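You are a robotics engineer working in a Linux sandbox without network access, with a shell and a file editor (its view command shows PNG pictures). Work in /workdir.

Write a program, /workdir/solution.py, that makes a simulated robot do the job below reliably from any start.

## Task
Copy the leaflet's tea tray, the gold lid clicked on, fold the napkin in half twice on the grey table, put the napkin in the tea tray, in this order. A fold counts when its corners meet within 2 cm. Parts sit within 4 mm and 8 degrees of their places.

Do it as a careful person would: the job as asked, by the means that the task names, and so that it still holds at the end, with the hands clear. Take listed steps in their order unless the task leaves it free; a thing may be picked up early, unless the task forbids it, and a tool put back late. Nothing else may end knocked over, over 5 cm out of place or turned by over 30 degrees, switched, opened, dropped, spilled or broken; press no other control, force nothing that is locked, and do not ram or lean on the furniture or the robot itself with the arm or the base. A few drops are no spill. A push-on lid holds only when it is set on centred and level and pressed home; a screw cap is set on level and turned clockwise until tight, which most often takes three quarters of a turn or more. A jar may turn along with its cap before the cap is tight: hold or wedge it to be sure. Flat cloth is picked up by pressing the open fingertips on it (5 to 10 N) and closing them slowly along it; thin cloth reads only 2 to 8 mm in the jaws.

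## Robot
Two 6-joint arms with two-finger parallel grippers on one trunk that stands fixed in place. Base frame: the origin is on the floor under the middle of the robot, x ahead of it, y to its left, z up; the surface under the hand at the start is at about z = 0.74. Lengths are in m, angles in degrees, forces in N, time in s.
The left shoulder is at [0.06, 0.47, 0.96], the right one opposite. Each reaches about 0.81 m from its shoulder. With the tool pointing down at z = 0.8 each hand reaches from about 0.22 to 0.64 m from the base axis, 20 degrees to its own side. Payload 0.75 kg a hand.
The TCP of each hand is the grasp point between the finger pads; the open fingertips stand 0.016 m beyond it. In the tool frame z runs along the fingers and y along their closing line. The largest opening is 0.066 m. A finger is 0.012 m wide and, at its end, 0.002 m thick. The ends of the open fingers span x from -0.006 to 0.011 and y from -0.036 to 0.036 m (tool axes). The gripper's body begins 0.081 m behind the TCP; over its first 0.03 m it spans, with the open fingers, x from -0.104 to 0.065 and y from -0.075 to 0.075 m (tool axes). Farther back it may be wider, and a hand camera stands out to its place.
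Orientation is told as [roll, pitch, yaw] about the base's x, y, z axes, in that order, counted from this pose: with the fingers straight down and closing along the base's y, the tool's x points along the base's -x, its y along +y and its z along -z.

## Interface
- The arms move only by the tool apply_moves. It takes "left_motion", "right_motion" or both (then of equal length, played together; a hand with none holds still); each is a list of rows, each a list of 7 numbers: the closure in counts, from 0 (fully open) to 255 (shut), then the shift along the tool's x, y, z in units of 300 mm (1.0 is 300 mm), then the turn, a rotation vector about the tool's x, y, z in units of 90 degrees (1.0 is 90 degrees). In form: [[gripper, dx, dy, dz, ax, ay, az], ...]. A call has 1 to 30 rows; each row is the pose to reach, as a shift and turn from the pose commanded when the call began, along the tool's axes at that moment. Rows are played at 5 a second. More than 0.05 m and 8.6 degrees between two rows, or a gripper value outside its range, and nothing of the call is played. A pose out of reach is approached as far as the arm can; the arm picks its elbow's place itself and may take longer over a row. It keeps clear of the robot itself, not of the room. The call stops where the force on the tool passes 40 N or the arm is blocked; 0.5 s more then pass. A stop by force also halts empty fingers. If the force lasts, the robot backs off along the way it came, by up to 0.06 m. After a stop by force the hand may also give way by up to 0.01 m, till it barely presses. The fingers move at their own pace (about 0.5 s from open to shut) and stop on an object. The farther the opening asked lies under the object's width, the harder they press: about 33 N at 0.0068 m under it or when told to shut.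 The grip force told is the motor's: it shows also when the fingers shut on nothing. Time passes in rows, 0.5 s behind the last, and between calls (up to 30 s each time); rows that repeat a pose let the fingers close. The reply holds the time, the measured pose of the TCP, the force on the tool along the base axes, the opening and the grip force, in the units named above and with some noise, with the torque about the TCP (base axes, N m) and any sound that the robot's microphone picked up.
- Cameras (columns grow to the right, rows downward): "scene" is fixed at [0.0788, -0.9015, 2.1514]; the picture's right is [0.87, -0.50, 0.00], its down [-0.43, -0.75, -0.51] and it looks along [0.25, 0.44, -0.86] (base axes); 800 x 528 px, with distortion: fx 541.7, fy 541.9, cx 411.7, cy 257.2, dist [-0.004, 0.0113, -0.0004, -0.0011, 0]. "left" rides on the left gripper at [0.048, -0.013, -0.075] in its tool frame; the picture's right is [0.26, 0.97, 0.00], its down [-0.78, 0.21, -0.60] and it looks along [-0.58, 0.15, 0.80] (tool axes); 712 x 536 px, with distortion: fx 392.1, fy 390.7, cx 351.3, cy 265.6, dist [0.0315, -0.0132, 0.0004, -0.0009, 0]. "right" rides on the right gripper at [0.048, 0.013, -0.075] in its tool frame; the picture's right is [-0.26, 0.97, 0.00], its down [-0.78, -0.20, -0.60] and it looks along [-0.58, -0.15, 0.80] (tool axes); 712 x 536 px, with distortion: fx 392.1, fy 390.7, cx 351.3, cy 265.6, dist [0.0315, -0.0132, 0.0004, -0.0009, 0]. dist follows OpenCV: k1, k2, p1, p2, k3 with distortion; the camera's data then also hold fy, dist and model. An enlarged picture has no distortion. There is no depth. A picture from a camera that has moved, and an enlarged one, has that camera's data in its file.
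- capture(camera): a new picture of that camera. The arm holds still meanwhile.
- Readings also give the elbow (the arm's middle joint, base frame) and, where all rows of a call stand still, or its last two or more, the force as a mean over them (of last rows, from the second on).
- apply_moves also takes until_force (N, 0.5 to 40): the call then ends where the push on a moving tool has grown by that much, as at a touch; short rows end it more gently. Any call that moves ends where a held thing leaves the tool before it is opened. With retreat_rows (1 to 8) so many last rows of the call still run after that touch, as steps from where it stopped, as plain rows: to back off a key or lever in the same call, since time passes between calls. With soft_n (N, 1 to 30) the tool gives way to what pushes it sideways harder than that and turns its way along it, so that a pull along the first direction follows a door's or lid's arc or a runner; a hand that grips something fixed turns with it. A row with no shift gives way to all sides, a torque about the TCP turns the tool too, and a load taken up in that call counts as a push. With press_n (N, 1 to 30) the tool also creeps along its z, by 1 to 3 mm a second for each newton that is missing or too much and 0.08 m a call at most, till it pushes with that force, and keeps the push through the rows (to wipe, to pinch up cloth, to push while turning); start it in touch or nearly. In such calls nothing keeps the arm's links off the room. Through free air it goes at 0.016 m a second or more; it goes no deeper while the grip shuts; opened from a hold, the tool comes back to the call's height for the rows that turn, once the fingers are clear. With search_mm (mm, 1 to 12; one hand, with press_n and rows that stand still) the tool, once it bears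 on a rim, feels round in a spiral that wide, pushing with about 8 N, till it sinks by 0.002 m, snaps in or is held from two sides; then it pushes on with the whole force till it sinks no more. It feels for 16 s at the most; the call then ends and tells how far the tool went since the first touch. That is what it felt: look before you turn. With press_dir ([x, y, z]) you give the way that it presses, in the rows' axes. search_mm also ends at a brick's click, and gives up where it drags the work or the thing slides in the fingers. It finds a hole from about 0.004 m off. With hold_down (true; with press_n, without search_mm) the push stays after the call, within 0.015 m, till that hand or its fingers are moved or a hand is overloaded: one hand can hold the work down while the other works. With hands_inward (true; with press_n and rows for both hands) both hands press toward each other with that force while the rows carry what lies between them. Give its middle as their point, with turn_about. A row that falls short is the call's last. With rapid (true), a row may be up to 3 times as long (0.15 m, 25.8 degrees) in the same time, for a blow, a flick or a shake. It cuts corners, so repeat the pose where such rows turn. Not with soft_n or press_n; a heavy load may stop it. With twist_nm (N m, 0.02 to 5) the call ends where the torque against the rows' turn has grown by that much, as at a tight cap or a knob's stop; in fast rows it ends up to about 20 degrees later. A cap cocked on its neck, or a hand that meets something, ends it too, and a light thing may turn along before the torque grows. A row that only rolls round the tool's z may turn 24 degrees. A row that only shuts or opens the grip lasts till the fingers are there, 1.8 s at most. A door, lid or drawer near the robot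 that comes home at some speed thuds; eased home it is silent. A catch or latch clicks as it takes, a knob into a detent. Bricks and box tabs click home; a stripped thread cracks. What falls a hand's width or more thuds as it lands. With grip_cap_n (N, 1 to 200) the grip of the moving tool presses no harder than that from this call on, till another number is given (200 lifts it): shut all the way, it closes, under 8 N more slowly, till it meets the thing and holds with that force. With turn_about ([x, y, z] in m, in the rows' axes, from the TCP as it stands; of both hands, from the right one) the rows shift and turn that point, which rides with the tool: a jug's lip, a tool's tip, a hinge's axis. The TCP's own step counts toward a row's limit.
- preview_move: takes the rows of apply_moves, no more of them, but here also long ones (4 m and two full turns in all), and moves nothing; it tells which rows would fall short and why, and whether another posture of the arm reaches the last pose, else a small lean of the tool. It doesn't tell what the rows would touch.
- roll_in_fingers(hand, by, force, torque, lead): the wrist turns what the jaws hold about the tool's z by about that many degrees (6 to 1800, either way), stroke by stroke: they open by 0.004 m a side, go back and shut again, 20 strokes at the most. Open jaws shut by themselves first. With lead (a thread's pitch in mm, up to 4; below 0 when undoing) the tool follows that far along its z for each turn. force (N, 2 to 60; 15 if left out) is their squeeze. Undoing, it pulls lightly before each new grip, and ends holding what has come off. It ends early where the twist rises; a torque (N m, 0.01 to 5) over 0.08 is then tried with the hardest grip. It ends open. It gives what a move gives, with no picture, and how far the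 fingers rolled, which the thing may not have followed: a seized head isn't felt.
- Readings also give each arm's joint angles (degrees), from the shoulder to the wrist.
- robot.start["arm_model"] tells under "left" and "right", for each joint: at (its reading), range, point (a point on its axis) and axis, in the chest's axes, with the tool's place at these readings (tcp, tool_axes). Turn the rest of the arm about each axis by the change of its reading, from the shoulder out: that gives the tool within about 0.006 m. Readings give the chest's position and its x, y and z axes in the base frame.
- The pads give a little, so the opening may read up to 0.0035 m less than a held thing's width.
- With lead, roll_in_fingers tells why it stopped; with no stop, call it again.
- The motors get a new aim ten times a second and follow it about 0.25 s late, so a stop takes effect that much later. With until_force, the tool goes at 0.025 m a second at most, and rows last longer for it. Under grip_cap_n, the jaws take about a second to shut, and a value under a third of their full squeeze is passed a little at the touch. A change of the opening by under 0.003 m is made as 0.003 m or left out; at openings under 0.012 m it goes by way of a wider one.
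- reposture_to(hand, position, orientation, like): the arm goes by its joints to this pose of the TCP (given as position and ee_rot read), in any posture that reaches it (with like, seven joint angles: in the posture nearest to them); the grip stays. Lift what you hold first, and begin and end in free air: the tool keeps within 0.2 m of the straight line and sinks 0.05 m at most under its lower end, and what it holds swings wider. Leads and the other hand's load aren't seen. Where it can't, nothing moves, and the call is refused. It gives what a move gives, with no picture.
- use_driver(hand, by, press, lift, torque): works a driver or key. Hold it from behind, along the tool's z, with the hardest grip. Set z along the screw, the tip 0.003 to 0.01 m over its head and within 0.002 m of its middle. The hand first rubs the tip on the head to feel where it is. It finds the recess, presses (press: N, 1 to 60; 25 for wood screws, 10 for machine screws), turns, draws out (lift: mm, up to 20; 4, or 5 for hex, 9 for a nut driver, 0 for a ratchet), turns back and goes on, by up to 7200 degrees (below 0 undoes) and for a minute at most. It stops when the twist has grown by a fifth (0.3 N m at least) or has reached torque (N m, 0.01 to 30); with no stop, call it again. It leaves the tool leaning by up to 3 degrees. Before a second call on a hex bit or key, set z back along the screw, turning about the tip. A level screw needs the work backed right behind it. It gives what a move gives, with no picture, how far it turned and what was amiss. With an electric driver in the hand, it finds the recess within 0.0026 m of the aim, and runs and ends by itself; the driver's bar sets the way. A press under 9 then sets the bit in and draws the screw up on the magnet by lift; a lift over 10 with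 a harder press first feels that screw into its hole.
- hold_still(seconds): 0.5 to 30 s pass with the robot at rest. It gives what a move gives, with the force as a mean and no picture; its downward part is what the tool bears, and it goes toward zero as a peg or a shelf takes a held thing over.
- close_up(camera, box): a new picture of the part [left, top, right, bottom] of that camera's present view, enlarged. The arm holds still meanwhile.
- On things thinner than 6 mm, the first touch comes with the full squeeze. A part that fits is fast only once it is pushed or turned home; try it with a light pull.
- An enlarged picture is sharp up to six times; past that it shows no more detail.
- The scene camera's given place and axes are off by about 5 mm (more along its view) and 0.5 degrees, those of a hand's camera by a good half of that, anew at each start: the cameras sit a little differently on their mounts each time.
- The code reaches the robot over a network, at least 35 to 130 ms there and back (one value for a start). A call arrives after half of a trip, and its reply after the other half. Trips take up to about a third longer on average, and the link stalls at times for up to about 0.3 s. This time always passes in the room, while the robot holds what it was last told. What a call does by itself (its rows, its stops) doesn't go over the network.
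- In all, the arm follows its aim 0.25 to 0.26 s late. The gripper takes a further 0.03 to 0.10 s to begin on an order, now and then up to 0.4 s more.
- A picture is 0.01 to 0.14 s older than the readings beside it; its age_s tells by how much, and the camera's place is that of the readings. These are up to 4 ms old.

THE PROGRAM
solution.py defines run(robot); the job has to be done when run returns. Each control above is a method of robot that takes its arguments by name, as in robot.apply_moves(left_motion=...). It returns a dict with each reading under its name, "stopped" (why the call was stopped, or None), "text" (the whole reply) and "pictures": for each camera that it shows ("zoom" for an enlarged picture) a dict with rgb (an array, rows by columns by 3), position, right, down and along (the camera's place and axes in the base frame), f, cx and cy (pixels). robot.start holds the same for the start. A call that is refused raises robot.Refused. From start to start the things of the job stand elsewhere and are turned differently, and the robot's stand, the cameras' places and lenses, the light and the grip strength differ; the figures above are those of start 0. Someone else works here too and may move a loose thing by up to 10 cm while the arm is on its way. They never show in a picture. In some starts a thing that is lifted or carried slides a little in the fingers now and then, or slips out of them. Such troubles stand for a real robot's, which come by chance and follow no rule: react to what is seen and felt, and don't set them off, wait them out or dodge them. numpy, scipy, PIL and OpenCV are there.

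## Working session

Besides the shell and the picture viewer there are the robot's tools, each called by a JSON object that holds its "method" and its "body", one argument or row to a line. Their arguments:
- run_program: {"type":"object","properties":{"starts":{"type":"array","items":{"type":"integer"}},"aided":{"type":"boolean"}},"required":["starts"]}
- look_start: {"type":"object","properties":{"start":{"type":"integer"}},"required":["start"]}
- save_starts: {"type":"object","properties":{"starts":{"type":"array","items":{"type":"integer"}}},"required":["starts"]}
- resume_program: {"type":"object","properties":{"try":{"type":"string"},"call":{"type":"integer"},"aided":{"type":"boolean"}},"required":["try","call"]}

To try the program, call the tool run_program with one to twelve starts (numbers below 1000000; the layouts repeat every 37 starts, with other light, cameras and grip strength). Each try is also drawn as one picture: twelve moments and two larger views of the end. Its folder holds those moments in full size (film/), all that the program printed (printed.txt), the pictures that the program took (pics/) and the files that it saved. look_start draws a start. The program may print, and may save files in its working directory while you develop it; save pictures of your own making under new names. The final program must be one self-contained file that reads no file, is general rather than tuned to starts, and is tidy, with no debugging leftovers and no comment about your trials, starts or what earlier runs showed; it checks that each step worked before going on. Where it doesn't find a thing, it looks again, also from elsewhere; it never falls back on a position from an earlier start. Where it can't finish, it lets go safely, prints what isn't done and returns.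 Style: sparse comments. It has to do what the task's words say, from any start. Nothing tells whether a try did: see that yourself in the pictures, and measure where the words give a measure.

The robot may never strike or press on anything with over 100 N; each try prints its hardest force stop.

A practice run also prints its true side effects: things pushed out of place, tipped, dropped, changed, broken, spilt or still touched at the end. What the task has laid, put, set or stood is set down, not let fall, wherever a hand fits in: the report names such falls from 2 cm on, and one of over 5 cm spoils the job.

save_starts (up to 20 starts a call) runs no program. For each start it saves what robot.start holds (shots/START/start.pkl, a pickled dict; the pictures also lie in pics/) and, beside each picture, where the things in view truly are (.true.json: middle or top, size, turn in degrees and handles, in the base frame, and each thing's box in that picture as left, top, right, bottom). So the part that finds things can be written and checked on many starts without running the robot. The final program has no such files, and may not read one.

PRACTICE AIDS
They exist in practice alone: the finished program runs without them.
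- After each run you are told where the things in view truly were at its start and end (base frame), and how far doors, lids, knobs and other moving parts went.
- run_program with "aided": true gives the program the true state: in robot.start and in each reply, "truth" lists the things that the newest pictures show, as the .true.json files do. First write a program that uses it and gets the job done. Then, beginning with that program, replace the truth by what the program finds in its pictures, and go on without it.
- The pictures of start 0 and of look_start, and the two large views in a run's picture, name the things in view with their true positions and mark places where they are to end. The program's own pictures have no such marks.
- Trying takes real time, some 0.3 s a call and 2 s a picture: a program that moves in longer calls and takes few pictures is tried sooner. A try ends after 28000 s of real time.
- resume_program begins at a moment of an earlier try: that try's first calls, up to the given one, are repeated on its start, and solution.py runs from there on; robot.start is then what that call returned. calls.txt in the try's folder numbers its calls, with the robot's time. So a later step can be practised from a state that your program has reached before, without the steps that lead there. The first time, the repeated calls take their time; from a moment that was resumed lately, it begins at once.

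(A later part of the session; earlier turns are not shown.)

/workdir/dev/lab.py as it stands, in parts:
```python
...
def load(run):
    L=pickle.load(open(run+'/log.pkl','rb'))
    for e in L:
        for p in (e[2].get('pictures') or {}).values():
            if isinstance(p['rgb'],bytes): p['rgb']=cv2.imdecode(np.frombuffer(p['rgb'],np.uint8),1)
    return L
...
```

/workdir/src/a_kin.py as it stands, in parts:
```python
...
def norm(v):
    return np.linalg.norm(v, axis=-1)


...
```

```bash
cd /workdir; python - <<'E'
import pickle,numpy as np
L=pickle.load(open('runs/030_start160/log.pkl','rb'))
for name,kw,d,l in L:
    if 98<=d.get('n',0)<=114:
        t=[x for x in d.get('truth') or [] if x['name'] in('napkin','tea tray')]
        print(d['n'],name,d.get('time'),'L',d.get('left_position'),d.get('left_ee_rot'),d.get('left_opening'),d.get('left_wrist_force'),'R',d.get('right_position'),d.get('right_ee_rot'),d.get('right_opening'),d.get('right_wrist_force'),[(x['name'],x.get('centre'),x.get('own_corners',[0])[0]) for x in t])
E
```

```text
98 apply_moves 193.0 L [0.5073, 0.0641, 0.7653] [-0.9, -23.6, -78.4] 0.0 [-4.6, 3.4, 1.6] R [0.5123, -0.0532, 0.7578] [-2.7, -40.6, 103.9] 0.0 [-5.3, -4.2, 2.5] [('napkin', [0.526, 0.014, 0.744], [0.6, 0.108, 0.742]), ('tea tray', None, 0), ('tea tray', [0.44, -0.285, 0.749], 0)]
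99 apply_moves 194.4 L [0.507, 0.0643, 0.7639] [-0.9, -23.5, -78.6] 0.0 [-1.7, 1.2, 5.0] R [0.5126, -0.0533, 0.7568] [-2.9, -40.6, 104.1] 0.0 [-0.6, -0.7, 5.4] [('napkin', [0.526, 0.014, 0.744], [0.6, 0.109, 0.742]), ('tea tray', None, 0), ('tea tray', [0.44, -0.285, 0.749], 0)]
100 capture None L None None None None R None None None None [('napkin', [0.526, 0.014, 0.744], [0.6, 0.109, 0.742]), ('tea tray', None, 0), ('tea tray', [0.44, -0.285, 0.749], 0)]
101 apply_moves 197.5 L [0.5348, 0.0638, 0.7638] [-1.3, -23.4, -78.9] 0.0659 [-6.4, 3.8, 6.4] R [0.5384, -0.0432, 0.7566] [-2.7, -40.6, 104.9] 0.0648 [-8.3, -4.7, 6.1] [('napkin', [0.538, 0.018, 0.744], [0.599, 0.114, 0.742]), ('tea tray', None, 0), ('tea tray', [0.44, -0.285, 0.749], 0)]
102 apply_moves 199.5 L [0.532, 0.0696, 0.7857] [-1.8, -22.2, -78.1] 0.0659 [7.3, -4.3, -2.1] R [0.5375, -0.0488, 0.775] [-0.3, -38.9, 102.1] 0.0655 [8.2, 5.1, -2.2] [('napkin', [0.537, 0.018, 0.745], [0.598, 0.118, 0.742]), ('tea tray', None, 0), ('tea tray', [0.44, -0.285, 0.749], 0)]
103 capture None L None None None None R None None None None [('napkin', [0.537, 0.018, 0.745], [0.598, 0.118, 0.742]), ('tea tray', None, 0), ('tea tray', [0.44, -0.285, 0.749], 0)]
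104 apply_moves 202.0 L [0.5314, 0.0698, 0.7637] [-0.6, -23.8, -78.0] 0.0 [-3.7, 4.0, 10.7] R [0.5389, -0.0568, 0.7562] [-1.9, -40.9, 102.0] 0.0 [-6.5, -4.2, 11.3] [('napkin', [0.542, 0.017, 0.745], [0.603, 0.114, 0.742]), ('tea tray', None, 0), ('tea tray', [0.44, -0.285, 0.749], 0)]
105 apply_moves 203.4 L [0.5322, 0.0696, 0.7634] [-0.6, -24.1, -77.9] 0.0 [-6.5, 3.6, 16.6] R [0.5405, -0.0558, 0.7559] [-1.6, -41.4, 101.4] 0.0 [-0.9, 0.6, 14.9] [('napkin', [0.543, 0.017, 0.745], [0.603, 0.114, 0.742]), ('tea tray', None, 0), ('tea tray', [0.44, -0.285, 0.749], 0)]
106 capture None L None None None None R None None None None [('napkin', [0.543, 0.017, 0.745], [0.603, 0.114, 0.742]), ('tea tray', None, 0), ('tea tray', [0.44, -0.285, 0.749], 0)]
107 apply_moves 205.2 L [0.5411, 0.0685, 0.7635] [-0.9, -24.3, -78.0] 0.0122 [-7.3, 3.7, 16.7] R [0.5445, -0.0539, 0.7557] [-1.5, -41.7, 101.4] 0.0119 [-7.4, -3.0, 15.4] [('napkin', [0.547, 0.017, 0.745], [0.605, 0.113, 0.741]), ('tea tray', None, 0), ('tea tray', [0.44, -0.285, 0.749], 0)]
108 apply_moves 207.1 L [0.5384, 0.0822, 0.7702] [-2.6, -20.6, -77.0] 0.0655 [0.9, -0.1, -2.0] R [0.5407, -0.0657, 0.7605] [1.0, -37.8, 101.1] 0.0659 [1.1, 0.6, -3.2] [('napkin', [0.54, 0.018, 0.743], [0.579, 0.125, 0.742]), ('tea tray', None, 0), ('tea tray', [0.44, -0.285, 0.749], 0)]
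109 capture None L None None None None R None None None None [('napkin', [0.54, 0.018, 0.743], [0.579, 0.125, 0.742]), ('tea tray', None, 0), ('tea tray', [0.44, -0.285, 0.749], 0)]
110 apply_moves 209.0 L [0.5359, 0.1531, 0.7651] [-3.4, -18.1, -76.6] 0.0655 [4.5, -4.7, -0.3] R [0.5323, -0.1264, 0.7585] [3.4, -36.3, 100.0] 0.0659 [6.4, 7.0, 0.5] [('napkin', [0.552, 0.077, 0.743], [0.574, 0.193, 0.741]), ('tea tray', None, 0), ('tea tray', [0.44, -0.291, 0.749], 0)]
111 apply_moves 213.6 L [0.5358, 0.1537, 0.7656] [-3.4, -18.1, -76.5] 0.0655 [4.7, -3.0, -1.0] R [0.4163, -0.3415, 0.9341] [-3.4, 4.7, 23.6] 0.0659 [4.4, 1.4, 0.1] [('napkin', [0.552, 0.077, 0.743], [0.575, 0.193, 0.741]), ('tea tray', None, 0), ('tea tray', [0.431, -0.311, 0.749], 0)]
112 apply_moves 217.0 L [0.422, 0.3305, 0.9332] [0.8, 1.8, -15.8] 0.0655 [4.1, -2.2, -0.6] R [0.4159, -0.3418, 0.9341] [-3.4, 4.7, 23.6] 0.0659 [3.5, 0.7, 0.6] [('napkin', [0.551, 0.108, 0.743], [0.553, 0.226, 0.742]), ('tea tray', None, 0), ('tea tray', [0.431, -0.311, 0.749], 0)]
113 close_up None L None None None None R None None None None [('napkin', [0.551, 0.108, 0.743], [0.553, 0.226, 0.742]), ('tea tray', None, 0), ('tea tray', [0.431, -0.311, 0.749], 0)]
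114 apply_moves 221.1 L [0.5709, 0.0455, 0.7643] [10.0, -30.6, -98.8] 0.0 [-6.9, 5.3, 3.2] R [0.4155, -0.3423, 0.9343] [-3.4, 4.7, 23.5] 0.0659 [3.2, 2.4, -1.5] [('napkin', [0.554, 0.101, 0.743], [0.553, 0.218, 0.742]), ('tea tray', None, 0), ('tea tray', [0.431, -0.311, 0.749], 0)]
```

```bash
cd /workdir; ls runs | wc -l; ls runs/030_start160; cat > dev/e20.py <<'E'
import pickle,numpy as np,glob,os
for d in sorted(glob.glob('runs/*_start*')):
    f=d+'/log.pkl'
    if not os.path.exists(f): continue
    try: L=pickle.load(open(f,'rb'))
    except Exception: continue
    last={}; hands=[]; out=[]
    for name,kw,r,l in L:
        if 'left_position' in r: hands.append((r['left_position'],r['right_position']))
        T=r.get('truth') or []
        names=[t['name'] for t in T if 'centre' in t]
        for t in T:
            if 'centre' not in t or names.count(t['name'])>1 or 'cup' in t['name']: continue
            c=np.array(t['centre']); k=t['name']
            if k in last and np.linalg.norm(c-last[k][0])>.012:
                H=np.array(hands[max(last[k][1]-1,0):]).reshape(-1,3); dist=min(np.linalg.norm(H-c,axis=1).min(),np.linalg.norm(H-last[k][0],axis=1).min())
                if dist>(.09 if k not in('napkin','tea tray') else .25): out.append((k,r.get('n'),r.get('time'),((c-last[k][0])*1000).round().tolist(),round(dist,2)))
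            last[k]=(c,len(hands))
    if out: print(d,out[:3])
E
timeout 550 python dev/e20.py
```

```text
169
calls.txt
film
film.png
log.pkl
log.txt
pics
printed.txt
solution.pyTraceback (most recent call last):
  File "/workdir/dev/e20.py", line 8, in <module>
    for name,kw,r,l in L:
        ^^^^^^^^^^^
ValueError: not enough values to unpack (expected 4, got 3)
```

```bash
cd /workdir; sed -i 's/for name,kw,r,l in L:/for name,kw,r,*l in L:/' dev/e20.py; timeout 550 python dev/e20.py; cat dev/mock.py; cat dev/lab.py
```

```text
class Mock:
    class Refused(Exception): pass
    COL={CUP:((165,205,180),(70,88,78)),POT:((225,225,220),(75,72,68)),CADDY:((170,50,45),(62,51,38)),GOLD_LID:((150,120,45),(180,145,62)),POT_LID:((225,225,222),(232,232,230)),STRAINER:((172,168,170),(120,118,121))}
    def __init__(s,n,hook=None):
        d=pickle.load(open(f'/workdir/shots/{n}/start.pkl','rb')); s.rng=np.random.default_rng(n); s.t=0; s.hook=hook; s.n=0
        s.arm={h:Arm(None,d,h) for h in('left','right')}; s.q={h:a.joints() for h,a in s.arm.items()}; s.cmd={h:forward(h,q+joint_slack(q)[0]) for h,q in s.q.items()}
        s.bias={h:s.rng.normal(size=6)*np.radians([.3,.3,.3,1.5,1.5,1.5]) for h in s.q}; s.op={h:.066 for h in s.q}; s.held={h:None for h in s.q}; s.parts=[]
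        for t in true_things(n):
            if t['name'] in NAMES: s.parts.append([NAMES[t['name']],at(t['centre'],.74),np.eye(3)])
            if t['name']=='napkin': s.nap=np.array(t['corners'])
            if t['name']=='grey table': s.table=np.array(t['top']); s.tray=at(s.table[:2]+[-.145,-.345],.74)
        if len(s.parts)<7: s.parts.append([next(k for k in PARTS if sum(p[0] is k for p in s.parts)<PARTS.count(k)),np.array([.55,.42,.74]),np.eye(3)])
        s.truth=[dict(name='napkin',corners=s.nap.tolist())]
        s.start=dict(s.reply(),pictures={h:s.pic(h) for h in s.q},truth=s.truth)
    def tool(s,h): return forward(h,s.q[h]+s.bias[h])
    def reply(s,stopped=None):
        r=dict(stopped=stopped,text='',time=s.t)
        for h,q in s.q.items():
            p,R=forward(h,q); r.update({h+'_position':p.round(4).tolist(),h+'_ee_rot':Rotation.from_matrix(R@DOWN_AXES).as_euler('xyz',degrees=True).round(1).tolist(),h+'_opening':s.op[h],h+'_finger_force':0,h+'_wrist_force':[0,0,0],h+'_joint angles':[0]*7})
        return r
    def floor(s,P):
        k,p,R=P; z=.74; o=p[:2]-s.tray[:2]
        if np.all(abs(o)<TRAY_HALF):
            z=.746 if (np.all(o>BASIN[0]) and np.all(o<BASIN[1])) or min(norm(SOCKETS[:,:2]-o))<.003 else .758
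        for Q in s.parts:
            if Q is not P and norm((Q[1]-p)[:2])<.02 and Q[1][2]<p[2]: z=max(z,Q[1][2]+{STRAINER:.028,POT_LID:.068,GOLD_LID:.056}.get(k,.05))
        return z-(body_points(k)@R.T)[:,2].min()
    def go(s,h,pose):
        if s.arm[h].span(*pose)>.6065: print('MOCK out of reach',h,s.n)
        a=inverse(h,*pose); sag,band=joint_slack(s.q[h]); s.q[h]=np.clip(s.q[h],a-sag-band,a-sag+band); s.cmd[h]=pose
        if s.held[h]:
            P,loc=s.held[h]; P[1:]=compose(s.tool(h),loc); dz=s.floor(P)-P[1][2]
            if dz>0: p,R=forward(h,s.q[h]); s.q[h]=inverse(h,p+dz*UP,R); P[1:]=compose(s.tool(h),loc)
        t=s.tool(h); pts=t[0]+hand_points(s.op[h])@t[1].T
        if pts[:,2].min()<.741:
            p,R=forward(h,s.q[h]); s.q[h]=inverse(h,p+(.741-pts[:,2].min())*UP,R); t=s.tool(h); pts=t[0]+hand_points(s.op[h])@t[1].T
            if hand_points(s.op[h])[np.argmin(pts[:,2]),2]<.014: print('MOCK table hit',h,s.n)
        for P in s.parts:
            if not(s.held[h] and s.held[h][0] is P) and P[0].depth(P[1],P[2][:,2],pts).max()>.0015: print('MOCK hit',P[0].name,h,s.n)
    def drop(s,h):
        P=s.held[h][0]; s.held[h]=None; P[2]=axes_about(P[2][:,2]*(abs(P[2][2,2])>.9)*[0,0,1]+P[2][:,2]*[1,1,0]*(abs(P[2][2,2])<=.9)) if 0 else P[2]; P[1][2]=s.floor(P)
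    def grip(s,h,g):
        want=.066*(1-g/255); t=s.tool(h)
        if s.held[h]:
            if want>s.op[h]+.002: s.drop(h); s.op[h]=want
            return
        for w in np.arange(s.op[h],want,-.0005):
            pts=t[0]+np.array([(.003,w/2*sg,z) for sg in(1,-1) for z in np.arange(0,.0151,.001)])@t[1].T
            for P in s.parts:
                if P[0].depth(P[1],P[2][:,2],pts).max()>0:
                    loc=relative(t,(P[1],P[2])); c=relative(t,(P[1]+P[2][:,2]*P[0].height/2,P[2]))[0][1]; loc[0][1]-=c; s.held[h]=(P,loc); s.op[h]=w-2*abs(c); return
        s.op[h]=want
    def apply_moves(s,**kw):
        s.n+=1; stop=None
        for h in s.q:
            rows=kw.get(h+'_motion')
            if rows is None: continue
            assert 1<=len(rows)<=30; base=s.cmd[h]; last=base
            for r in rows:
                assert len(r)==7 and all(type(x) in(float,int) for x in r),r
                pose=compose(base,(np.array(r[1:4])*.3,turn(np.array(r[4:])*np.pi/2))); d=relative(last,pose); last=pose
                if norm(d[0])>.05*(3 if kw.get('rapid') else 1) or norm(turn_vector(d[1]))>np.radians(8.6)*(3 if kw.get('rapid') else 1): raise s.Refused('row too far')
                s.go(h,pose); s.grip(h,r[0])
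                stop=s.hook and s.hook(s,h)
                if stop: break
            s.t+=len(rows)*.2+.6
        return s.reply(stop)
    def reposture_to(s,hand,position,orientation,like):
        s.go(hand,(np.array(position),Rotation.from_euler('xyz',orientation,degrees=True).as_matrix()@DOWN_AXES)); s.t+=1; return s.reply()
    def hold_still(s,seconds): s.t+=seconds; return s.reply()
    def pic(s,h):
        t=s.tool(h); eye,A=compose(t,s.arm[h].camera); im=np.zeros((536,712,3),np.uint8); im[:]=(190,170,160)
        def poly(P,c):
            L=(np.array(P)-eye)@A; out=[]
            for a,b in zip(L,np.roll(L,-1,0)):
                if a[2]>.01: out.append(a)
                if (a[2]>.01)!=(b[2]>.01): out.append(a+(b-a)*(.01-a[2])/(b[2]-a[2]))
            if len(out)>2: L=np.array(out); cv2.fillPoly(im,[np.round((L[:,:2]/L[:,2:]*392+[351,265])*16).astype(np.int32)],tuple(map(float,c)),cv2.LINE_AA,4)
        box=lambda c,lo,hi,z:np.c_[box_corners(lo,hi)+c[:2],[z]*4]
        a=np.linspace(0,2*np.pi,40,endpoint=False); C=np.c_[np.cos(a),np.sin(a),0*a]
        poly(box(s.table,(-.34,-.59),(.34,.59),.74),(145,150,150)); poly(s.nap,(225,130,60))
        for z in np.arange(.74,.7581,.003): poly(box(s.tray,-TRAY_HALF,TRAY_HALF,z),(235,200,120))
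        poly(box(s.tray,*BASIN,.758),(190,150,80))
        for x,y,r in SOCKETS: poly(s.tray+[x,y,.018]+r*C,(170,130,70))
        L=[]
        for k,p,R in s.parts:
            for z in np.r_[np.arange(0,k.height,.001),k.height]:
                if p[2]+z<.758 and abs(p[1]-s.tray[1])<.15 and p[0]>s.tray[0]+.07: continue
                c=np.array(s.COL[k][0])*(1 if z>k.height-.0015 or k is POT_LID else .85)
                if k is CADDY and z>.056: c=(170,170,160)
                L.append((-abs((eye-p)@R[:,2]-z)-10*(eye[2]-p[2]),p+(C*k.radius_at(z)+z*UP)@R.T,c))
            if (eye-p)@R[:,2]>k.height and k is not POT_LID: L.append((-abs((eye-p)@R[:,2]-k.height)+1e-4-10*(eye[2]-p[2]),p+(C*(k.rings[1][0] if k is not GOLD_LID else .025)+k.height*UP)@R.T,s.COL[k][1]))
        for _,P,c in sorted(L,key=lambda l:l[0]): poly(P,c)
        F=np.array([[-1.23,-.1,15],[8.55,-.1,15],[8.55,2.27,15],[15.73,17.03,-20],[21,29,-40],[5,45,-60],[-28.2,7.4,-60]])/1000
        for sg in(1,-1): poly(t[0]+((F+[0,s.op[h]/2,0])*[1,sg,1])@t[1].T,(45,45,45))
        return dict(rgb=np.clip(cv2.GaussianBlur(im,(0,0),.7)+s.rng.normal(size=im.shape)*1.5,0,255).astype(np.uint8),f=392.,cx=351.,cy=265.)
    def capture(s,camera):
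        s.n+=1; p=s.pic(camera); cv2.imwrite('/tmp/mock/%03d.jpg'%s.n,p['rgb'][:,:,::-1]); return dict(stopped=None,text='',pictures={camera:p})
import pickle,json,glob,time,sys
import numpy as np, cv2
np.set_printoptions(precision=2,suppress=True,linewidth=200)
def LOG(*a): print(*a)
for f in sorted(glob.glob('/workdir/src/[a-e]_*.py')): exec(compile(open(f).read(),f,'exec'))
NAMES={'small tea cup':CUP,'honey pot':POT,'honey pot lid':POT_LID,'tea caddy':CADDY,'caddy lid':GOLD_LID,'tea strainer':STRAINER}
def load(run):
    L=pickle.load(open(run+'/log.pkl','rb'))
    for e in L:
        for p in (e[2].get('pictures') or {}).values():
            if isinstance(p['rgb'],bytes): p['rgb']=cv2.imdecode(np.frombuffer(p['rgb'],np.uint8),1)
    return L
def true_things(s):
    T={}
    for c in ('scene','right','left'):
        for t in json.load(open(f'/workdir/shots/{s%37}/pics/000_{c}.true.json'))['things']:
            T[(t['name'],tuple(t.get('centre',[0])) if 'cup' in t['name'] else 0)]=t
    return list(T.values())
def draw(v,pts,im=None,col=(0,0,255)):
    if im is None: im=np.ascontiguousarray(v.rgb[:,:,::-1].astype(np.uint8))
    for u in v.project(pts): cv2.circle(im,(int(u[0]*8),int(u[1]*8)),8,col,-1,cv2.LINE_AA,3)
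    return im
def sheet(ims,name,cols=3,w=600):
    ims=[cv2.resize(i,(w,int(w*ims[0].shape[0]/ims[0].shape[1])),interpolation=cv2.INTER_AREA) for i in ims]
    while len(ims)%cols: ims.append(ims[0]*0)
    cv2.imwrite(name,np.vstack([np.hstack(ims[i:i+cols]) for i in range(0,len(ims),cols)]),[1,88])
```

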